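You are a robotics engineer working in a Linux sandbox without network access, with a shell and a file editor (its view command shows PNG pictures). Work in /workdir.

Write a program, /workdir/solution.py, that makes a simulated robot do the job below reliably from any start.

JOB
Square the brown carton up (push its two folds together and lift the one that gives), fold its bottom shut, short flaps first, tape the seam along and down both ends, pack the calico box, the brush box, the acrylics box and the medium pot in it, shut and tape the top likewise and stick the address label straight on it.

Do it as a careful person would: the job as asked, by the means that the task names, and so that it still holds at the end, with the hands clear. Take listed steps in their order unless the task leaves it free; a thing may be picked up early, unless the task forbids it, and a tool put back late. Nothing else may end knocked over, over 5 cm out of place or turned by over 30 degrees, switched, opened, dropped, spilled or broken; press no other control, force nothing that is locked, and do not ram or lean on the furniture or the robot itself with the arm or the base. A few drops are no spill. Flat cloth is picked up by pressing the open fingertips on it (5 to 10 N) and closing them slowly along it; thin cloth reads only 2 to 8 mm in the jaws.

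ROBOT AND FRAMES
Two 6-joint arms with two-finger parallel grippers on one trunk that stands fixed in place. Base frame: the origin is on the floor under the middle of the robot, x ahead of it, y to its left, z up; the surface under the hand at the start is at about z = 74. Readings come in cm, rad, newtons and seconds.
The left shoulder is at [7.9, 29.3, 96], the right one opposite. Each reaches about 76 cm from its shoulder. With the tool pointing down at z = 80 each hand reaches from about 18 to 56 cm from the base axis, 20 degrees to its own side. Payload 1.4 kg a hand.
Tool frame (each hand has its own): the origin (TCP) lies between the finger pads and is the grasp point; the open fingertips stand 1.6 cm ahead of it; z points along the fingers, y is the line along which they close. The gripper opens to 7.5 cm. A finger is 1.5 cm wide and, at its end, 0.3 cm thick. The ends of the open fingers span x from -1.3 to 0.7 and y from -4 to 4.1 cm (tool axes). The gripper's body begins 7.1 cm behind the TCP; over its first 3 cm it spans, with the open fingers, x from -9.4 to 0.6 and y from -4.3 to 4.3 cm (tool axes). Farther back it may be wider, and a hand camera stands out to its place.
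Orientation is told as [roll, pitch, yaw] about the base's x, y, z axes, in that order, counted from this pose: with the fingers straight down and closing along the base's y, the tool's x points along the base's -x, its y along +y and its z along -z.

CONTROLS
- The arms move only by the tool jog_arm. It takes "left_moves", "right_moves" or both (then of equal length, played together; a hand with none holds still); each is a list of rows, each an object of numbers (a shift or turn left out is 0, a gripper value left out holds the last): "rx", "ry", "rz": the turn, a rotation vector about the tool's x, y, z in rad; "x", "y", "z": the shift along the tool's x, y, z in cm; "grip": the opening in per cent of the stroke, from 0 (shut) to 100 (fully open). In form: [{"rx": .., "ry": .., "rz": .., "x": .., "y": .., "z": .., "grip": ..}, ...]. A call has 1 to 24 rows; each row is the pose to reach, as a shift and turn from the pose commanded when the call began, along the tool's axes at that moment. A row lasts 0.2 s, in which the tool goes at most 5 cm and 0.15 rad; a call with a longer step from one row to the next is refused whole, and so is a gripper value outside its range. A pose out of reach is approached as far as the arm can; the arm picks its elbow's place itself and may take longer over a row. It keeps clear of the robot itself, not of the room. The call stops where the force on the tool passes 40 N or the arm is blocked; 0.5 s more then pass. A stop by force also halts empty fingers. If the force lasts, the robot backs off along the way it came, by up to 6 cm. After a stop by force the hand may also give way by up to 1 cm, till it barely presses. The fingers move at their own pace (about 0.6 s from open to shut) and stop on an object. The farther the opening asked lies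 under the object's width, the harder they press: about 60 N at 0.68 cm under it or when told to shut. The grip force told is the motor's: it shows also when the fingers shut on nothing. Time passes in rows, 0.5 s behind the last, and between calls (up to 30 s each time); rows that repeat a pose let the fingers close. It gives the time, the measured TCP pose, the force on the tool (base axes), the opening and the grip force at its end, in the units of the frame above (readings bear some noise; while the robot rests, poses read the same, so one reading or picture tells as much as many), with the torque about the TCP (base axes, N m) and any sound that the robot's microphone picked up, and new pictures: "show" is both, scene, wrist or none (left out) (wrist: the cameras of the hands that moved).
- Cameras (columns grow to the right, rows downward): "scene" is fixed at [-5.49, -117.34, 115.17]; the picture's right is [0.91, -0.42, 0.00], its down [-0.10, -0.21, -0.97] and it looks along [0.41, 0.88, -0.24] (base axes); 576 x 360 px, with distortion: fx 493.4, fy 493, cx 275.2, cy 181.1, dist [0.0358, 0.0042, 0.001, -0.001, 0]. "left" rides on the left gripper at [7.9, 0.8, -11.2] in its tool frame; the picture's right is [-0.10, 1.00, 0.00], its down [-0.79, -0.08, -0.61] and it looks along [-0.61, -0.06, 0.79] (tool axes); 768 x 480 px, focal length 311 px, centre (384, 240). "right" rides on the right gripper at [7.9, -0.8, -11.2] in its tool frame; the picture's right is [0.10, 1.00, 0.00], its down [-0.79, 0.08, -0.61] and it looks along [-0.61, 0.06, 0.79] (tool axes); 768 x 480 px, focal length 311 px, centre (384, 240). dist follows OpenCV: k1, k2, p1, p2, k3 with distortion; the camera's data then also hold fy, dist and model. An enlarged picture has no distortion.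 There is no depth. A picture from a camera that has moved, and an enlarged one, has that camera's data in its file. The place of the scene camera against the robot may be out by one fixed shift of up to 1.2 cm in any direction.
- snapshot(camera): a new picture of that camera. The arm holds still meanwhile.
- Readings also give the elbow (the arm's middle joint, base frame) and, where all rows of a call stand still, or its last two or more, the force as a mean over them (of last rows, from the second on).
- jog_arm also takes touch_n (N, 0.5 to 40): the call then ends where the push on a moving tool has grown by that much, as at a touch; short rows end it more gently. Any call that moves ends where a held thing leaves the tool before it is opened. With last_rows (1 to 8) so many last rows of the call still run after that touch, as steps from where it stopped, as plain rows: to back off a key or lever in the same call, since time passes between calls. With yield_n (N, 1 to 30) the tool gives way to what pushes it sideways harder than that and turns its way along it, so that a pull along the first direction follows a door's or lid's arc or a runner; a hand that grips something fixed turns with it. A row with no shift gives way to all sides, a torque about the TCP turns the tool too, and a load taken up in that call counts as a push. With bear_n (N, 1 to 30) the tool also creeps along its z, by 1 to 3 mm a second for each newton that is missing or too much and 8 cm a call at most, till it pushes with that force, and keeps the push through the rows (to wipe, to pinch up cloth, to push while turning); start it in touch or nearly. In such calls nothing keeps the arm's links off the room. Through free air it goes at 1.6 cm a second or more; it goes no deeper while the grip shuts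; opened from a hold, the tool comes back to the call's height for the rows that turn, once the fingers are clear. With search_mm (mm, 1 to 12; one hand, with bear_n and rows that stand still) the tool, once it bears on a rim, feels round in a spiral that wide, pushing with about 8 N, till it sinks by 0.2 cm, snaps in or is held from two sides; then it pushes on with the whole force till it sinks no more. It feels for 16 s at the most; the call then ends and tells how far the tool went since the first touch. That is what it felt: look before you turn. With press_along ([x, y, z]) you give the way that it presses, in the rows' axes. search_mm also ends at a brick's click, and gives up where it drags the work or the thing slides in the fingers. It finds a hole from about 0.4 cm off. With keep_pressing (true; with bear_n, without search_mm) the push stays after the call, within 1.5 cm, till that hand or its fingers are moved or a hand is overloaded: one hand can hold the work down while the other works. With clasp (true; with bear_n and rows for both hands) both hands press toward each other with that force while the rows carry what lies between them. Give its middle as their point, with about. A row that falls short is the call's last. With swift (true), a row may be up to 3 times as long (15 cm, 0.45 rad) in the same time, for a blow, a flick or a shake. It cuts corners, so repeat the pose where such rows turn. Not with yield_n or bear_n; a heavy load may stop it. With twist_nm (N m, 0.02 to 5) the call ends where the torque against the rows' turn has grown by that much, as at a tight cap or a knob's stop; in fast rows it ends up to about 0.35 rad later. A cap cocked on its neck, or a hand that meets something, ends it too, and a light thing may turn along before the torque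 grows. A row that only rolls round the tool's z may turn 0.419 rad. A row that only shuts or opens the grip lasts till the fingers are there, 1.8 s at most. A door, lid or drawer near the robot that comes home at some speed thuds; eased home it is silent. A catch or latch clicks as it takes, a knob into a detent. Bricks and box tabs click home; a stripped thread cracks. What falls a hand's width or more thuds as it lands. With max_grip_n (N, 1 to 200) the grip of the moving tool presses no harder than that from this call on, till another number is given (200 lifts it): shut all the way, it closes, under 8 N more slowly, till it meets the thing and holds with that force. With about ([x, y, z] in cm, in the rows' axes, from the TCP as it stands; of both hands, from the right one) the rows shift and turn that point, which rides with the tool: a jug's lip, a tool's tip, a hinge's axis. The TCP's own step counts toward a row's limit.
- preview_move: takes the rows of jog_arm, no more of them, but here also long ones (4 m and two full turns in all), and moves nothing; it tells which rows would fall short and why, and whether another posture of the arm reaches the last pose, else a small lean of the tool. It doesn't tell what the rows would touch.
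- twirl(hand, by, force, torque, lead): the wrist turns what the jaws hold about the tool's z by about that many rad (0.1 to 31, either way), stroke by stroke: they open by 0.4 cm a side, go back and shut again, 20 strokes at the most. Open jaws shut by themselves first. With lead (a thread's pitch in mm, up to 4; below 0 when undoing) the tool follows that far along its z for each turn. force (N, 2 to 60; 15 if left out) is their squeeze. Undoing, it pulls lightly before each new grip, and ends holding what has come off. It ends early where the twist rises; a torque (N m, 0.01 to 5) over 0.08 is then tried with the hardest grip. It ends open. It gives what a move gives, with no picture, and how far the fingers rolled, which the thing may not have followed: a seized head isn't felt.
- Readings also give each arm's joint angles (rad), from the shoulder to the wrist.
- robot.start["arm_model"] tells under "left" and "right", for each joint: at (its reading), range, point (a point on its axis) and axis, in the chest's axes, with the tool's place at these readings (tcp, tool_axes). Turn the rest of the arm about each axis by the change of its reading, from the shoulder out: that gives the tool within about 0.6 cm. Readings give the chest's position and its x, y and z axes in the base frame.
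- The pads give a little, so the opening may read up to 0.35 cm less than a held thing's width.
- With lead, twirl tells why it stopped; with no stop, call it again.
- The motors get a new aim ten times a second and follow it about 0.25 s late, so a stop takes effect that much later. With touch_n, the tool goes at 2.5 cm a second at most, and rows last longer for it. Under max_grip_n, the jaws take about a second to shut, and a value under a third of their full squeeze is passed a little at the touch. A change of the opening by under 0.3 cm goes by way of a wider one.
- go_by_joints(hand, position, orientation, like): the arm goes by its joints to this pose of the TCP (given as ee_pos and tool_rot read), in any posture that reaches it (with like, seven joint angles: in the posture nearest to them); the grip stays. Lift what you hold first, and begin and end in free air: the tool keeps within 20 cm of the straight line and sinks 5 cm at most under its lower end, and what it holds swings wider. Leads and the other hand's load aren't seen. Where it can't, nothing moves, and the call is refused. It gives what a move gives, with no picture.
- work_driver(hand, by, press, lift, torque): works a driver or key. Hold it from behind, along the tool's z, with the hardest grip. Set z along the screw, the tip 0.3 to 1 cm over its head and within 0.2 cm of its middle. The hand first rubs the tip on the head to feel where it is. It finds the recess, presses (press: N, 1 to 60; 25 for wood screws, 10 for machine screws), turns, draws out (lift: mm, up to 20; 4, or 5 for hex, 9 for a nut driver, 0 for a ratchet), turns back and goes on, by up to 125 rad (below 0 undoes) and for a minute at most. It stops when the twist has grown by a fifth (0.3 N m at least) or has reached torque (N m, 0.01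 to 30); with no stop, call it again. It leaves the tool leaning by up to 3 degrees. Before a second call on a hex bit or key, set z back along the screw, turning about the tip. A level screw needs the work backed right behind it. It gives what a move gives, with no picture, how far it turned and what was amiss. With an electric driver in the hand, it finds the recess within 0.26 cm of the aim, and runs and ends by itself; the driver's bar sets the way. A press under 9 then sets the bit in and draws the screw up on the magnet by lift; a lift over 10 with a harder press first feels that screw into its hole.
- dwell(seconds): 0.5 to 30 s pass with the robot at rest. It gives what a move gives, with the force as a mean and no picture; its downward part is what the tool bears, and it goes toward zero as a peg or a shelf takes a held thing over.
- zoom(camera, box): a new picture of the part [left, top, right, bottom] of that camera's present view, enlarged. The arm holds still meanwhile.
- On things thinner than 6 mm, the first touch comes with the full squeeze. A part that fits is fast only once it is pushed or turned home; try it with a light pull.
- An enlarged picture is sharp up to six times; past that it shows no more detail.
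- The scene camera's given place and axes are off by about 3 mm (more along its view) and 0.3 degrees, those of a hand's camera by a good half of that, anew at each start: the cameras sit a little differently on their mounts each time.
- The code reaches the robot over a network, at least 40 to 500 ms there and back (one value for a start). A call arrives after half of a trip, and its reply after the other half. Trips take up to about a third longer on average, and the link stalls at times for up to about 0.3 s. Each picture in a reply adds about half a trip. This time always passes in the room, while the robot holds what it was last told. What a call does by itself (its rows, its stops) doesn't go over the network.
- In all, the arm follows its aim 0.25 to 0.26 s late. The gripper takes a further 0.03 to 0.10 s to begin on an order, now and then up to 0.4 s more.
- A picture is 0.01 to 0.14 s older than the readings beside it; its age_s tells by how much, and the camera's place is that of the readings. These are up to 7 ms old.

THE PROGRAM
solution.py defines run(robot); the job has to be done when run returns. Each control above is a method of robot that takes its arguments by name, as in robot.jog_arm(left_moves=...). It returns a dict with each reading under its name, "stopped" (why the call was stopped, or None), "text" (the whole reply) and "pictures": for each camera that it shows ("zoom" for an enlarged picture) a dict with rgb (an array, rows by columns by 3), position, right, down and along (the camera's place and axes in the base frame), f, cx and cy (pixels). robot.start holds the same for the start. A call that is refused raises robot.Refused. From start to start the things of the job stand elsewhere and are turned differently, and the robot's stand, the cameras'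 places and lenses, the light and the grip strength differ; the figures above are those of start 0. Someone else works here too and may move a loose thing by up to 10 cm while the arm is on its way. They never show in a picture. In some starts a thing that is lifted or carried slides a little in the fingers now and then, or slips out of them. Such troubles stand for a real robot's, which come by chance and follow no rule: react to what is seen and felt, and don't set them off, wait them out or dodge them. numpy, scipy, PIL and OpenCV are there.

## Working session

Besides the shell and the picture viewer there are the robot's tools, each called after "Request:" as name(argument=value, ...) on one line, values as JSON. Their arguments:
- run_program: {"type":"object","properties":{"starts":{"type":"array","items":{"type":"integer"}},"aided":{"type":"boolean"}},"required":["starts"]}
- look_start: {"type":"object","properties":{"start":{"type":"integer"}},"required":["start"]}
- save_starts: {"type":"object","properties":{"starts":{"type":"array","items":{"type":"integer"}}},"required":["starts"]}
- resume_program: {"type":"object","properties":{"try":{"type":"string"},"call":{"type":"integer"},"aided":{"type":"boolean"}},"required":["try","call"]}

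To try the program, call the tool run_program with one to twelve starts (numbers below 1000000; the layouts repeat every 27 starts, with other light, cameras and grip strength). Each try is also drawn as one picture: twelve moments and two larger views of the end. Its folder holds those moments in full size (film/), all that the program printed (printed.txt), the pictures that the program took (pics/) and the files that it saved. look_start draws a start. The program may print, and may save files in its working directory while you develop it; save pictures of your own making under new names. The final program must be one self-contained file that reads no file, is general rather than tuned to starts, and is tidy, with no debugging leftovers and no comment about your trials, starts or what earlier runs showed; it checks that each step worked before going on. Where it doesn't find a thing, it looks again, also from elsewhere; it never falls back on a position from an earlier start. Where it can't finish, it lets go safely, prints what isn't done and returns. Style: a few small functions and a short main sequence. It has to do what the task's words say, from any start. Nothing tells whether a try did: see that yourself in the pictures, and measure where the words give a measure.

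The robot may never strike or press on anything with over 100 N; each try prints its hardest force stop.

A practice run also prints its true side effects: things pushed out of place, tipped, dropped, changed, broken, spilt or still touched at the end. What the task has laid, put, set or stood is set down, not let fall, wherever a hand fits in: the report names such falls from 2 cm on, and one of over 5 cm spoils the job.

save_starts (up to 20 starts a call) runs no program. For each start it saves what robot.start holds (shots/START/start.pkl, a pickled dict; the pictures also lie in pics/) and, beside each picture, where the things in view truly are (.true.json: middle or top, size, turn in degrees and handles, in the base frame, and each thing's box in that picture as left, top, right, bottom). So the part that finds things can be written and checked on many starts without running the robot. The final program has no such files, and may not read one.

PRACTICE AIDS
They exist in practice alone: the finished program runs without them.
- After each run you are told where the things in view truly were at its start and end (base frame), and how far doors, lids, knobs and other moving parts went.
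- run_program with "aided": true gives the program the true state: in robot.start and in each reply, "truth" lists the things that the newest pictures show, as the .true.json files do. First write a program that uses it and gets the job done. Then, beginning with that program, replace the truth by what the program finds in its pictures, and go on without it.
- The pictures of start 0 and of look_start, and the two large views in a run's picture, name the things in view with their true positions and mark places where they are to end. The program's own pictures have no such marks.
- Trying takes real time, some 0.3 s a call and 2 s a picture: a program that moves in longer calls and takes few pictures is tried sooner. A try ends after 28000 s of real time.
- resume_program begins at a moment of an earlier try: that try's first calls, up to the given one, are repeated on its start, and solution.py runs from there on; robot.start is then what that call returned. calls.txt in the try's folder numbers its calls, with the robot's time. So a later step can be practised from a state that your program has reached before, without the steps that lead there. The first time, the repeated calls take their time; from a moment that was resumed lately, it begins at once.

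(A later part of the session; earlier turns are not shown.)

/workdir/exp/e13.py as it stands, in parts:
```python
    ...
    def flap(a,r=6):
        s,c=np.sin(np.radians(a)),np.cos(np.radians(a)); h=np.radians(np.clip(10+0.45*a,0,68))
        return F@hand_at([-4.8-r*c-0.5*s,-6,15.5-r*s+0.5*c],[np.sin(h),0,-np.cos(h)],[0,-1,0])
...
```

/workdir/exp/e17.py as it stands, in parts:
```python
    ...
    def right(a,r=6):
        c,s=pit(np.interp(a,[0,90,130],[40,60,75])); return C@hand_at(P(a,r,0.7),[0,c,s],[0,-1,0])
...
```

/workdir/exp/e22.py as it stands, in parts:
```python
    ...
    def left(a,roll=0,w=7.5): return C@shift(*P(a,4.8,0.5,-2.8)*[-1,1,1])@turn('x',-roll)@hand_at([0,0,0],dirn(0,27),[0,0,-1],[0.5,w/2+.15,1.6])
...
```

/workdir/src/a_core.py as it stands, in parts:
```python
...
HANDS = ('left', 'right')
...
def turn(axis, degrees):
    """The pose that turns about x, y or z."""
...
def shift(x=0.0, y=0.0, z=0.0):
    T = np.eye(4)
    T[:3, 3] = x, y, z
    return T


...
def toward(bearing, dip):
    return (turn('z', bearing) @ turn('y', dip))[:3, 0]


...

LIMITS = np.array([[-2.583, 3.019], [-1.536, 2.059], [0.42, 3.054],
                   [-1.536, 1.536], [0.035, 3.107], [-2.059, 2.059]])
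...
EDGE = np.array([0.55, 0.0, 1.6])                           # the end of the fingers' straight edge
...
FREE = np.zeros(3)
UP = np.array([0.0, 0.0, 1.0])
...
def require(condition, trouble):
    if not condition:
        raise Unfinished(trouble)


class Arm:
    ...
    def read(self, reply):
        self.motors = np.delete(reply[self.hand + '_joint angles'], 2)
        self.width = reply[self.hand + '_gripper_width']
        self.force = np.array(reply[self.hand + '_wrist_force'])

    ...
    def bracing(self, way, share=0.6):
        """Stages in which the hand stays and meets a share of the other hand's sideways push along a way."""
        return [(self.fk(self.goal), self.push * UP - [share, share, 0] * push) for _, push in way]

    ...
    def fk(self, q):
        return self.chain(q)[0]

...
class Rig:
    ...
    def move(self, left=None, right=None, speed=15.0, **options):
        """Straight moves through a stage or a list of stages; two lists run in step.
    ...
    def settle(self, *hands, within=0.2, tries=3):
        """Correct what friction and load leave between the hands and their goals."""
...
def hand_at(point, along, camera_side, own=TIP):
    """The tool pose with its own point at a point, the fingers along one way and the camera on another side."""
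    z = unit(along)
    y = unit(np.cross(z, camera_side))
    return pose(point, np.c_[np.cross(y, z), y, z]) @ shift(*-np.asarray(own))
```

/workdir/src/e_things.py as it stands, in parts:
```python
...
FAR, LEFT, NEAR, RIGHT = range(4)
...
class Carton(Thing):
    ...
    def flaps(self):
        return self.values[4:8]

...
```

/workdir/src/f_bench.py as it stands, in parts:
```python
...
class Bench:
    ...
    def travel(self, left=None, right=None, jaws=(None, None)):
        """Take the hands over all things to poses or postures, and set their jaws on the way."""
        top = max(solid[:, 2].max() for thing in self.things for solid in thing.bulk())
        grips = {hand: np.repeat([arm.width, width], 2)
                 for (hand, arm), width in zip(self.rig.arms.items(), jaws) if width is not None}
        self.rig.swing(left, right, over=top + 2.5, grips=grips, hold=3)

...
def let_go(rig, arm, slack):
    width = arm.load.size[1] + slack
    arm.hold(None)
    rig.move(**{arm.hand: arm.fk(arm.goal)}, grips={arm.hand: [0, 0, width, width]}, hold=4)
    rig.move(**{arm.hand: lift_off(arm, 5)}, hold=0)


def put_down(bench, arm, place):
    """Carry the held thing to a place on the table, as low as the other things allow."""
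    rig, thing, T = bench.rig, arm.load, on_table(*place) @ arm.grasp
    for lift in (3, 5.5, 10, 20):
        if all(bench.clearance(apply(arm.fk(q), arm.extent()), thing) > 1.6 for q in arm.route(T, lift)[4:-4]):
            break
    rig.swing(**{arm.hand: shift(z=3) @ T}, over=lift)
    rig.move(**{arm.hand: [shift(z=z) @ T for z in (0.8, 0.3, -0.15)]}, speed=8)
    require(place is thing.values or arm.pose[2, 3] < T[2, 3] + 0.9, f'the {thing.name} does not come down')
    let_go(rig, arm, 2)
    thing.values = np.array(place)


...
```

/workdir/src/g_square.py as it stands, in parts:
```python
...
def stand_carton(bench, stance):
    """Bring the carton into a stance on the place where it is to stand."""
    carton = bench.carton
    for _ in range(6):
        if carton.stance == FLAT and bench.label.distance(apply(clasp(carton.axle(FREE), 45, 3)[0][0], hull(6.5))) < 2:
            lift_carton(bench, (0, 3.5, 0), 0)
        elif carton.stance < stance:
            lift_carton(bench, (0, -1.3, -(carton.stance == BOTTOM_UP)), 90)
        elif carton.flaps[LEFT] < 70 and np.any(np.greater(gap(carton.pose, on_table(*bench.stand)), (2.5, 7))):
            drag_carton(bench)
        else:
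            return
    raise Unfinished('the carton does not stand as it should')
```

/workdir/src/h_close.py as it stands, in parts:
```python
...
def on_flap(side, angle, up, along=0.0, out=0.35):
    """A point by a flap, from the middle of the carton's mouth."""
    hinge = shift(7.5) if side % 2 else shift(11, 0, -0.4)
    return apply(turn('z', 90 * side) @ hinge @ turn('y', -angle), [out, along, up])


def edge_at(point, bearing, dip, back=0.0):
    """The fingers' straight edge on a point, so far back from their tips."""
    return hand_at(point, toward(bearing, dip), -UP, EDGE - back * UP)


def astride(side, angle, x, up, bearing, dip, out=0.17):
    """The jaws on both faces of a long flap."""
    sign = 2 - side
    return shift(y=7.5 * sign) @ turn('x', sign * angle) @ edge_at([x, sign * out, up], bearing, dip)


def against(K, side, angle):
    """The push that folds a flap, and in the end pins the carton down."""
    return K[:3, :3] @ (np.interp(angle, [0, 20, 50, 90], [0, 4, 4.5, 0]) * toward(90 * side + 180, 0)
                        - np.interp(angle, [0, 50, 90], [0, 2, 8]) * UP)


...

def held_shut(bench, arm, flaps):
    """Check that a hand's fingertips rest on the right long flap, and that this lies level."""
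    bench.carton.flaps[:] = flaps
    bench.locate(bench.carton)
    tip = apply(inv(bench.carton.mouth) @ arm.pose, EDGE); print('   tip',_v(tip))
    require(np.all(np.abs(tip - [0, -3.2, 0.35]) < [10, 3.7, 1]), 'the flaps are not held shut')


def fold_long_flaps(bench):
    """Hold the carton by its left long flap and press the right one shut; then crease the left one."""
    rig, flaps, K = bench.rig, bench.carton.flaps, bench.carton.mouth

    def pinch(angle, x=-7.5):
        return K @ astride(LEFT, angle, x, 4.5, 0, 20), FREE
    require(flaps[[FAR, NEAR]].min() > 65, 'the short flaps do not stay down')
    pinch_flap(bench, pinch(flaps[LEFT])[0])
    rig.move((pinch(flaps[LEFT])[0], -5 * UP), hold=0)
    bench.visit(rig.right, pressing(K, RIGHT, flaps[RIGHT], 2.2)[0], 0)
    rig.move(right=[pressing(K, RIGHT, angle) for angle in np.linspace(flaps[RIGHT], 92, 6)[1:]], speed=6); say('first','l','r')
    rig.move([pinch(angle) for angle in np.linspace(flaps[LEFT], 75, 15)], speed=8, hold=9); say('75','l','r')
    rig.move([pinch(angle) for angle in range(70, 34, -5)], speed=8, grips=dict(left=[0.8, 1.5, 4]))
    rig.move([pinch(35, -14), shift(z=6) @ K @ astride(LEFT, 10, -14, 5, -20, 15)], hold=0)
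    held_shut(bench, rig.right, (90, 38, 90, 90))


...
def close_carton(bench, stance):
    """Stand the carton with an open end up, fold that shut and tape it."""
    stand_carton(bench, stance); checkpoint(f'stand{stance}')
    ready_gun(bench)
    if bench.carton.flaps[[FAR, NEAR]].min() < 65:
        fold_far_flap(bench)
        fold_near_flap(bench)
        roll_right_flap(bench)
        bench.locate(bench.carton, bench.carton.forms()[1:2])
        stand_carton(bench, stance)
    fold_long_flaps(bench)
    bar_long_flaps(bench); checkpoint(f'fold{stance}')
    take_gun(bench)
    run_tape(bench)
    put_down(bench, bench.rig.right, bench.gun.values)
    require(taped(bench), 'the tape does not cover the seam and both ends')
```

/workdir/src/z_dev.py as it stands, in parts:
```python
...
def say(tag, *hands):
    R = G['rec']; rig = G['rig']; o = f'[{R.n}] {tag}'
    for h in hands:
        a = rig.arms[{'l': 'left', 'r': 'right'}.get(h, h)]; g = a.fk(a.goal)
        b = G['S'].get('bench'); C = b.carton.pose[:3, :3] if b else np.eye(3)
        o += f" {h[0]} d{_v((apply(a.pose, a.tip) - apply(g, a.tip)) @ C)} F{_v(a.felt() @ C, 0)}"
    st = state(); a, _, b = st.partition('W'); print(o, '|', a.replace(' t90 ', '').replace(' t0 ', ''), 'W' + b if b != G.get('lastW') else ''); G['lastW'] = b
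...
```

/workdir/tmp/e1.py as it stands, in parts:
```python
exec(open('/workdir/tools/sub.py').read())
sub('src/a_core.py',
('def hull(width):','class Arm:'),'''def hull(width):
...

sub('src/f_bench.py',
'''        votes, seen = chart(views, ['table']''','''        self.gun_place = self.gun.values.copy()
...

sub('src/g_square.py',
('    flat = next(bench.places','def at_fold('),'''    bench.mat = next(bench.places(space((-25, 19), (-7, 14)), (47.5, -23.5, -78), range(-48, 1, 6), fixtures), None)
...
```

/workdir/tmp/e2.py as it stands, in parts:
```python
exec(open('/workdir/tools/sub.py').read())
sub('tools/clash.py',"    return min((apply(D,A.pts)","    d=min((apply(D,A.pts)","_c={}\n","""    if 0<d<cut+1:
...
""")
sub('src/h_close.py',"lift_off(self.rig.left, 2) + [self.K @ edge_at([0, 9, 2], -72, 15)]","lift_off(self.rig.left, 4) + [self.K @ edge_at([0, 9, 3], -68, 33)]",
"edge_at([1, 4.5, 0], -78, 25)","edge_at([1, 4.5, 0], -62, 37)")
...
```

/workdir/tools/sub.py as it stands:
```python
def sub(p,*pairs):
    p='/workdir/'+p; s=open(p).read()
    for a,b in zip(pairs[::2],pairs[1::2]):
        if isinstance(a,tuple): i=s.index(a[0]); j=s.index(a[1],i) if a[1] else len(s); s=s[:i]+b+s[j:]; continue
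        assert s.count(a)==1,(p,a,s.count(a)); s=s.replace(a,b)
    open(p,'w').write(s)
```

View /workdir/tmp/a.png

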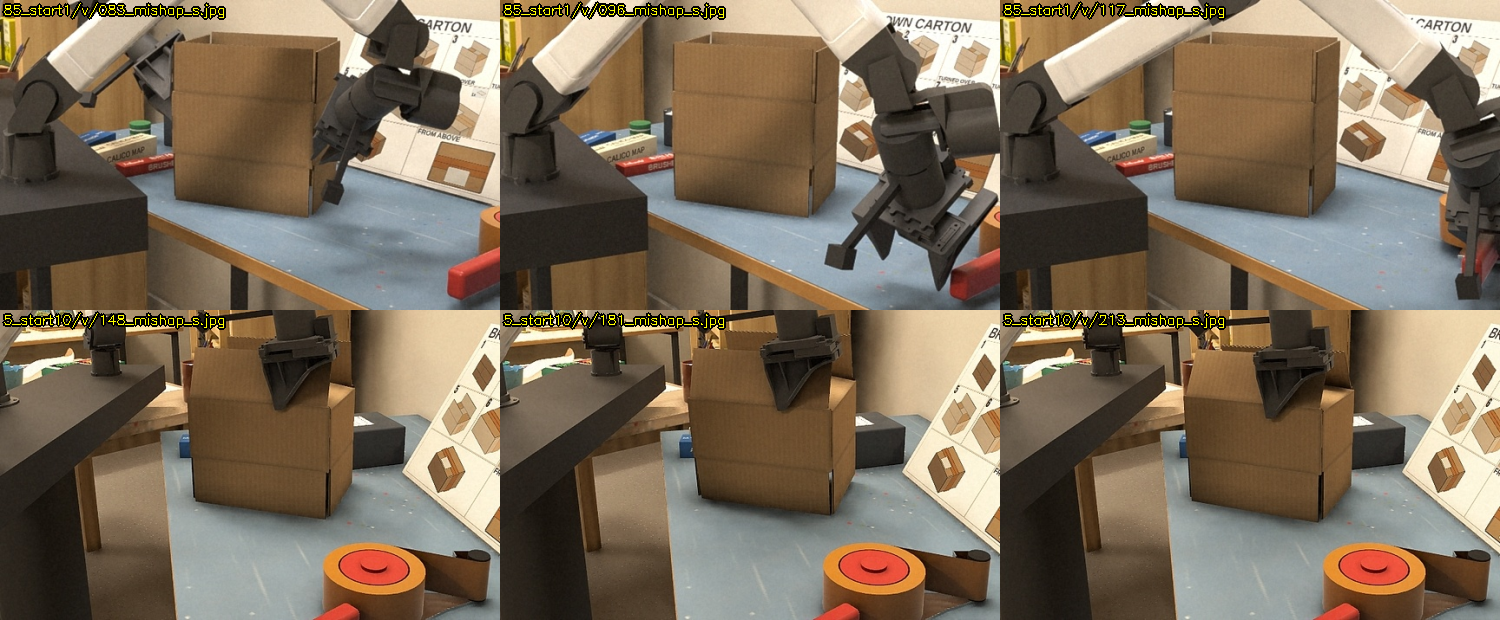

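```bash
cd /workdir && python3 - <<'E'
exec(open('tools/sub.py').read())
sub('src/a_core.py', "[0.42, 3.054]", "[0.56, 3.054]")
sub('src/g_square.py', "(0, 3.5, 0), 0)", "(0, 0, 3.5), 0)")
sub('src/f_bench.py', "[shift(z=z) @ T for z in (0.8, 0.3, -0.15)]}", "[shift(z=0.8) @ T, shift(z=0.2) @ T, (T, -(0.5 + 0.7 * thing.weight) * UP)]}",
"rig.move(**{arm.hand: arm.fk(arm.goal)}, grips", "rig.move(**{arm.hand: (arm.fk(arm.goal), FREE)}, grips")
sub('src/h_close.py', ("def against(K", "def held_shut"), '''def against(carton, side, angle):
    """The push that folds a flap to an angle, and in the end pins the carton down."""
    inward, down = (np.interp(angle, [0, 50, 90], forces) for forces in ([4, 4.5, 0], [0, 2, 9]))
    share = np.clip((angle - min(carton.flaps[side], 70)) / 20, 0, 1)
    return share * (inward * toward(carton.values[2] + 90 * side + 180, 0) - down * UP)


def pressing(carton, side, angle, out=0.5):
    """The right fingertips, nearly upright, on the far or the right flap, and their push."""
    up, along, camera_side = {FAR: (5.8, 3.5, 175), RIGHT: (4.9, 5.5, 207)}[side]
    T = hand_at(on_flap(side, angle, up, along, out), toward(70, 82), toward(camera_side, 0), EDGE)
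    return carton.mouth @ T, against(carton, side, angle) * (out < 1)


def fold_far_flap(bench):
    """Fold and hold the far short flap with the right hand, while two left fingers keep the carton square."""
    rig, carton, rest = bench.rig, bench.carton, bench.carton.flaps[FAR]
    back = carton.mouth @ hand_at([-11.35, 2.5, -1], toward(0, 30), -UP)
    bench.travel(back @ shift(z=-3), pressing(carton, FAR, rest - 25)[0], jaws=(7.5, 0))
    rig.settle(*HANDS, tries=1)
    rig.move(back, pressing(carton, FAR, rest)[0], speed=6, hold=0)
    way = [pressing(carton, FAR, angle) for angle in np.linspace(rest, 95, 10)[1:]]
    rig.move(rig.left.bracing(way, 0.9), way, speed=5); say('far','l','r')
    require(rig.right.lag < 2.5, 'the far flap is not folded')


def fold_near_flap(bench):
    """Fold the near short flap with one left finger, the jaws astride the right long flap."""
    rig, carton = bench.rig, bench.carton
    way = [(carton.mouth @ shift(*on_flap(NEAR, angle, 4.8, 4, 0.6)) @ turn('x', -carton.flaps[RIGHT] / 2)
            @ edge_at([0, -3.25, 0], angle / 10 - 4, 30), 0.7 * against(carton, NEAR, angle))
           for angle in np.linspace(-15, 95, 12)]
    rig.move([rig.left.pose @ shift(z=-3), way[0]], grips=dict(left=6.5))
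    rig.move(way, rig.right.bracing(way, 0.9), speed=6); say('near','l','r')
    require(rig.left.lag < 2.5, 'the near flap is not folded')


def roll_right_flap(bench):
    """Crease the right long flap in the left jaws; let go, it leans over the short ones and keeps them down."""
    rig, carton = bench.rig, bench.carton

    def roll(angle, back=0):
        up, bearing, out, press = (np.interp(angle, [0, 30, 50, 70], values) for values in (
            [-0.2, -0.2, 0.6, 1.5], [8, 8, 10, 5], [-0.15, -0.15, -0.25, 0.17], [4.5, 4, 3, 1]))
        return carton.mouth @ astride(RIGHT, angle - back, -6.5, up, bearing, 30, out), -press * UP
    rig.move([roll(0)] * 2, speed=4, grips=dict(left=[6.5, 1.7]), hold=2); say('shut','l')
    rig.move([roll(angle) for angle in range(10, 51, 5)], speed=7, hold=0); say('50','l')
    rig.move([roll(angle) for angle in range(55, 91, 5)], speed=7, hold=14, grips=dict(left=[1.7, 0, 0, 0, 0])); say('roll','l')
    rig.move(roll(90, 40), speed=8, grips=dict(left=[0.8, 1.2, 2]), hold=0)
    rig.move([(carton.mouth @ astride(RIGHT, 45, x, 3, 5, 27), FREE) for x in (-7, -14)], speed=8, grips=dict(left=2.5)); say('off','l','r')
    rig.move(right=[pressing(carton, FAR, 90, out) for out in (1, 8)], speed=10); say('free')
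    carton.flaps[[FAR, NEAR, RIGHT]] = 86, 86, 38


''', "pressing(K, RIGHT, flaps[RIGHT], 2.2)", "pressing(bench.carton, RIGHT, flaps[RIGHT], 2.2)", "pressing(K, RIGHT, angle)", "pressing(bench.carton, RIGHT, angle)",
"    require(flaps[[FAR, NEAR]].min() > 65, 'the short flaps do not stay down')\n", "    require(half_folded(bench.carton), 'the right flap does not stay over the short ones')\n",
"    if bench.carton.flaps[[FAR, NEAR]].min() < 65:", "    if not half_folded(bench.carton):",
"def held_shut(", '''def half_folded(carton):
    return np.all(carton.flaps[[FAR, NEAR, RIGHT]] > [65, 65, 32])


def held_shut(''')
E
./go end;  ./dryall 1 10 | grep 'carton\|flap\|lean\|EXC'
```

```text
08:59:23
lean fold_far_flap right n=2: 1: -17 , 10: -13 
close_carton>fold_near_flap LR n=1: 1: 3.3 finB-elbow
close_carton>roll_right_flap LR n=2: 1: 3.0 finB-cam, 10: 3.4 finB-cam
lean roll_right_flap right n=1: 1: -11 
close_carton>bar_long_flaps>T LR n=2: 10: 1.9 tipB-stalk, 1: 2.0 tipA-body
close_carton>bar_long_flaps LR n=2: 1: 2.2 tipA-body, 10: 2.2 tipA-body
lean along_seam left n=2: 1: -13 , 10: -10 
lean down_near_end left n=1: 1: -9 
lean swivel_gun right n=1: 10: -11 
```

Request:
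run_program(starts=[1,10], aided=true)

```text
start 1: the program ran to its end; ended at 399 s after 155 calls; force stops 0; side effects: kit carton right bottom is still touched; picture: runs/086_start1/film.png
truly, at the start (base frame, cm): brown carton middle [52.3, -15.9, 74.2], turned -78.0 degrees; calico box middle [35.0, -1.7, 75.8], turned 29.0 degrees; brown carton inside top [48.1, -16.8, 81.8], turned -78.0 degrees; brush box middle [35.4, 5.4, 75.0], turned 13.0 degrees; acrylics box middle [26.8, 19.9, 75.7], turned -138.0 degrees; medium pot middle [38.7, 26.0, 75.9], turned -125.0 degrees; address label middle [45.8, 15.9, 81.5], turned -57.0 degrees; brown carton left bottom flap middle [43.5, -14.2, 74.8], turned to 0.0 degrees (shut 90.0, open 0.0); brown carton front bottom flap middle [43.8, -17.7, 74.2], turned to 0.0 degrees (shut 90.0, open 0.0); brown carton left wall middle [51.5, -12.5, 74.8], turned to 2.0 degrees (shut 90.0, open 0.0); brown carton back bottom flap middle [47.0, -32.4, 75.1], turned to 0.0 degrees (shut 90.0, open 0.0); label feeder middle [49.0, 17.9, 77.7], turned -57.0 degrees; brown carton left top flap middle [59.6, -10.8, 74.8], turned to 0.0 degrees (shut 90.0, open 0.0); brown carton right bottom flap middle [48.1, -35.7, 74.4], turned to -0.0 degrees (shut 90.0, open 0.0); brown carton front top flap middle [60.7, -14.1, 74.2], turned to 0.0 degrees (shut 90.0, open 0.0); brown carton back wall middle [55.4, -30.6, 75.1], turned to 178.0 degrees (shut 90.0, open 0.0)
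truly, at the end (base frame, cm): brown carton middle [45.2, -23.9, 86.4], turned -38.0 degrees; calico box middle [29.3, 11.8, 75.8], turned 27.0 degrees; brown carton inside top [49.9, -17.8, 90.6], turned -38.0 degrees; brush box middle [35.4, 5.4, 75.0], turned 13.0 degrees; acrylics box middle [26.8, 19.9, 75.7], turned -138.0 degrees; medium pot middle [38.7, 26.0, 75.9], turned -125.0 degrees; address label middle [45.8, 15.9, 81.5], turned -57.0 degrees; brown carton left wall middle [41.0, -10.9, 86.4], turned to 90.5 degrees (shut 90.0, open 0.0); brown carton back wall middle [54.5, -11.7, 86.4], turned to 89.5 degrees (shut 90.0, open 0.0); brown carton back bottom flap middle [54.5, -11.7, 95.0], turned to 0.1 degrees (shut 90.0, open 0.0); brown carton right bottom flap middle [55.8, -22.4, 92.0], turned to 72.1 degrees (shut 90.0, open 0.0); brown carton left bottom flap middle [41.1, -11.0, 94.6], turned to 1.4 degrees (shut 90.0, open 0.0); brown carton front bottom flap middle [45.2, -23.9, 95.0], turned to 0.3 degrees (shut 90.0, open 0.0); brown carton left top flap middle [41.0, -10.9, 78.2], turned to -0.0 degrees (shut 90.0, open 0.0); brown carton right wall middle [58.7, -24.6, 86.4], turned to 90.5 degrees (shut 90.0, open 0.0); brown carton back top flap middle [54.4, -11.7, 77.8], turned to 0.9 degrees (shut 90.0, open 0.0)
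truly, parts that move: brown carton left bottom flap turns from 90 (shut) to 0 (open) degrees: 0 at the start, 0 to 2 on the way, 1.4 at the end; brown carton front bottom flap turns from 90 (shut) to 0 (open) degrees: 0 at the start, 0 to 0.3 on the way, 0.3 at the end; brown carton left wall turns from 90 (shut) to 0 (open) degrees: 2 at the start, 2 to 135 on the way, 90.5 at the end; brown carton back bottom flap turns from 90 (shut) to 0 (open) degrees: 0 at the start, -0.9 to 0.2 on the way, 0.1 at the end; brown carton left top flap turns from 90 (shut) to 0 (open) degrees: 0 at the start, 0 to 0 on the way, -0 at the end; brown carton right bottom flap turns from 90 (shut) to 0 (open) degrees: -0 at the start, -0 to 113.5 on the way, 72.1 at the end; brown carton front top flap turns from 90 (shut) to 0 (open) degrees: 0 at the start, 0 to 1 on the way, 0.9 at the end; brown carton back wall turns from 90 (shut) to 0 (open) degrees: 178 at the start, 45 to 178 on the way, 89.5 at the end

start 10: the program ran to its end; ended at 501 s after 173 calls; force stops 0; side effects: kit carton right bottom is still touched; picture: runs/086_start10/film.png
truly, at the start (base frame, cm): brown carton middle [49.7, -22.2, 74.2], turned -78.0 degrees; calico box middle [43.6, -5.1, 75.8], turned 3.0 degrees; brown carton inside top [45.6, -23.0, 81.8], turned -78.0 degrees; brush box middle [44.4, 0.4, 75.0], turned 13.0 degrees; acrylics box middle [33.1, 7.5, 75.7], turned 5.0 degrees; medium pot middle [53.3, 13.7, 75.9], turned 61.0 degrees; address label middle [60.4, 4.8, 81.5], turned -70.0 degrees; brown carton left bottom flap middle [41.0, -20.4, 74.8], turned to 0.0 degrees (shut 90.0, open 0.0); brown carton front bottom flap middle [41.3, -23.9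, 74.2], turned to 0.0 degrees (shut 90.0, open 0.0); brown carton left wall middle [49.0, -18.7, 74.8], turned to 2.0 degrees (shut 90.0, open 0.0); brown carton back bottom flap middle [44.3, -38.6, 75.1], turned to 0.0 degrees (shut 90.0, open 0.0); brown carton right bottom flap middle [45.4, -42.0, 74.4], turned to -0.0 degrees (shut 90.0, open 0.0); brown carton left top flap middle [57.1, -17.1, 74.8], turned to 0.0 degrees (shut 90.0, open 0.0); brown carton back wall middle [52.7, -36.9, 75.1], turned to 178.0 degrees (shut 90.0, open 0.0); brown carton front top flap middle [58.2, -20.4, 74.2], turned to 0.0 degrees (shut 90.0, open 0.0); label feeder middle [64.0, 6.1, 77.7], turned -70.0 degrees
truly, at the end (base frame, cm): brown carton middle [44.8, -23.6, 86.4], turned -38.0 degrees; calico box middle [36.7, 15.6, 75.8], turned 2.0 degrees; brown carton inside top [49.4, -17.5, 90.6], turned -38.0 degrees; acrylics box middle [33.1, 7.5, 75.7], turned 5.0 degrees; address label middle [60.4, 4.8, 81.5], turned -70.0 degrees; brown carton left wall middle [40.3, -10.5, 86.4], turned to 92.1 degrees (shut 90.0, open 0.0); brown carton right bottom flap middle [55.0, -21.9, 91.0], turned to 87.9 degrees (shut 90.0, open 0.0); brown carton back wall middle [53.7, -11.1, 86.4], turned to 87.9 degrees (shut 90.0, open 0.0); brown carton back bottom flap middle [53.6, -11.1, 95.0], turned to 1.4 degrees (shut 90.0, open 0.0); brown carton left bottom flap middle [40.4, -10.5, 94.6], turned to 1.5 degrees (shut 90.0, open 0.0); brown carton front bottom flap middle [44.8, -23.6, 95.0], turned to 0.0 degrees (shut 90.0, open 0.0); brown carton right wall middle [58.1, -24.1, 86.4], turned to 92.1 degrees (shut 90.0, open 0.0); brown carton left top flap middle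 [40.3, -10.5, 78.2], turned to 0.0 degrees (shut 90.0, open 0.0); brown carton back top flap middle [53.6, -11.1, 77.8], turned to 1.1 degrees (shut 90.0, open 0.0); brown carton front top flap middle [44.8, -23.5, 77.8], turned to 0.8 degrees (shut 90.0, open 0.0); brown carton right top flap middle [58.1, -24.1, 78.2], turned to -0.0 degrees (shut 90.0, open 0.0)
truly, parts that move: brown carton left bottom flap turns from 90 (shut) to 0 (open) degrees: 0 at the start, 0 to 1.5 on the way, 1.5 at the end; brown carton front bottom flap turns from 90 (shut) to 0 (open) degrees: 0 at the start, 0 to 0.1 on the way, 0 at the end; brown carton left wall turns from 90 (shut) to 0 (open) degrees: 2 at the start, 2 to 135 on the way, 92.1 at the end; brown carton back bottom flap turns from 90 (shut) to 0 (open) degrees: 0 at the start, 0 to 1.9 on the way, 1.4 at the end; brown carton right bottom flap turns from 90 (shut) to 0 (open) degrees: -0 at the start, -0 to 114.5 on the way, 87.9 at the end; brown carton left top flap turns from 90 (shut) to 0 (open) degrees: 0 at the start, 0 to 0 on the way, 0 at the end; brown carton back wall turns from 90 (shut) to 0 (open) degrees: 178 at the start, 45 to 178 on the way, 87.9 at the end; brown carton front top flap turns from 90 (shut) to 0 (open) degrees: 0 at the start, 0 to 0.9 on the way, 0.8 at the end
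```

```bash
cd /workdir && ./lg square
```

```text
## runs/086_start1
== square at call 83, 220 s
[88] clasp l d.1,-.1,.2 F7,1,-0 r d.3,0,-.2 F-6,-1,1 | C-.2,.3 y0 W90
[89] down l d.7,-.6,.8 F3,0,-0 r d-1.1,-.3,-.7 F-4,1,1 | C.4,.9 y5 t6  W82
[93] fc  s0.83 46.0,-14.8,-40.1,87.0  err .1,-.2,-.4,1.2 
[98] clasp l d-.3,-.1,.1 F8,0,-0 r d.9,-.2,.4 F-7,0,-0 | C-.3,.1 y-0 W89
[100] down l d-.2,.0,.2 F8,-1,-0 r d.7,.3,.9 F-6,-0,-1 | C-.4,.2 y-2 W94 F 1 0 1 0
[104] fc  s0.85 45.8,-14.6,-44.5,94.2 1,-1,2,0 err .4,.1,.1,.2 94 F 1 0 1 0
== stand1 at call 104, 279 s
[126] far l d.0,.0,.0 F0,0,-0 r d-.2,-.3,-2.0 F1,-0,-5 | C.0,-.3 y1 W89 F 108 0 1 0
[128] near l d-2.3,.4,-4.7 F-2,0,0 r d0,-.6,-2.4 F0,0,-3 | C5.1,-.2 y4 W91 F 84 0 2 0
Mishap: the near flap is not folded.
   at [128] close_carton>fold_near_flap
[137] fc  s0.73 50.1,-19.1,-39.9,86.1 64,-0,46,2 err -.1,-.4,1.0,-1.3 87 F 63 0 1 0
[140] pinch 0.29 l d-.1,.1,0 F0,0,-0 | C-.2,.0 y0 W87 F 63 -1 1 0
[141] dragged l d.0,.1,-.1 F-0,-0,0 | C-.1,.1 y0 W87 F 63 0 1 0
[145] fc  s0.77 46.0,-15.3,-41.9,87.2 63,0,44,1 err .2,-.5,-.2,.0 87 F 63 0 1 0
== stand1 at call 145, 378 s
[152] far l d.1,.4,.1 F-0,0,0 r d-.2,-.7,-1.3 F-0,-0,-5 | C.3,0 y0 W88 F 106 0 1 0
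[154] near l d-2.1,.8,-4.1 F0,0,-1 r d-.9,-1.0,-1.7 F0,-0,-3 | C4.5,.8 y4 W90 F 72 0 1 0
Mishap: the near flap is not folded.
   at [154] close_carton>fold_near_flap
EXC Abort() experiment:1913 > steps:1911 > persevere:1711 > note_mishap:1841
end 155 calls 399 s real 298 cpu 49
## runs/086_start10
== square at call 80, 232 s
[85] clasp l d.1,-.1,.0 F8,1,-1 r d.0,0,-.1 F-7,-1,1 | C-.2,.2 y1 W92
[87] down l d-.1,0,.2 F8,-1,-1 r d-.2,-.2,.4 F-6,1,-0 | C-.3,.1 y-2 W94 F -0 0 2 0
[91] fc  s0.86 45.7,-14.5,-43.9,94.4 1,0,4,0 err .2,.3,-.4,.2 94 F -0 0 2 0
== stand1 at call 91, 269 s
[116] far l d-.1,.6,-.2 F-2,-0,2 r d-.1,-.2,-2.4 F0,-1,-3 | C.1,-.6 y-1 W92 F 114 0 1 0
[118] near l d-2.3,.3,-4.1 F0,1,-1 r d-.6,-1.6,-2.9 F1,-0,-1 | C5.7,-.5 y-2 W90 F 78 0 2 0
Mishap: the near flap is not folded.
   at [118] close_carton>fold_near_flap
[127] fc  s0.71 49.5,-19.4,-44.6,87.6 69,1,46,3 err 0,-.4,1.5,-1.8 89 F 66 0 1 0
[130] pinch 0.28 l d-.2,-.3,.1 F1,0,-0 | C-.2,0 y1 W87 F 66 0 1 0
[134] dragged l d.0,-.1,.3 F-2,0,0 | C-.2,.3 y0 W88 F 66 2 1 0
[138] fc  s0.83 45.8,-14.7,-42.0,88.8 65,2,44,1 err .1,-.1,-.3,.8 88 F 66 1 1 0
== stand1 at call 138, 403 s
[144] far l d.1,.2,-.2 F-2,0,2 r d.1,-.6,-1.4 F0,-0,-4 | C.4,-.1 y0 W88 F 105 1 1 0
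[146] near l d-2.0,.6,-4.5 F-2,1,0 r d-.8,-1.3,-2.1 F1,-0,-2 | C4.4,.4 y5 W91 F 84 1 1 0
Mishap: the near flap is not folded.
   at [146] close_carton>fold_near_flap
[155] fc  s0.69 49.5,-17.8,-35.7,88.0 61,2,45,4 err -.3,-.4,.7,-1.3 89 F 66 1 1 0
[158] pinch 0.28 l d.1,.0,-.2 F-1,0,1 | C.0,.2 y0 W88 F 66 2 1 0
[160] dragged l d.1,-.1,-.1 F-2,-0,1 | C.1,.1 y0 t89  W89 F 66 2 1 0
[164] fc  s0.87 46.0,-14.9,-42.1,90.1 65,2,46,1 err .0,0,-.4,.8 89 F 66 1 1 0
== stand1 at call 164, 476 s
[170] far l d.1,.1,.0 F-1,0,1 r d.4,-.5,-1.8 F-0,-1,-3 | C.3,-.1 y0 W90 F 110 1 1 0
[172] near l d-2.1,.5,-4.5 F-1,0,-0 r d-.8,-1.4,-2.2 F1,-0,-2 | C4.0,.3 y5 W92 F 88 1 2 0
Mishap: the near flap is not folded.
   at [172] close_carton>fold_near_flap
EXC Abort() experiment:1913 > steps:1911 > persevere:1711 > note_mishap:1841
end 173 calls 500 s real 357 cpu 47
```

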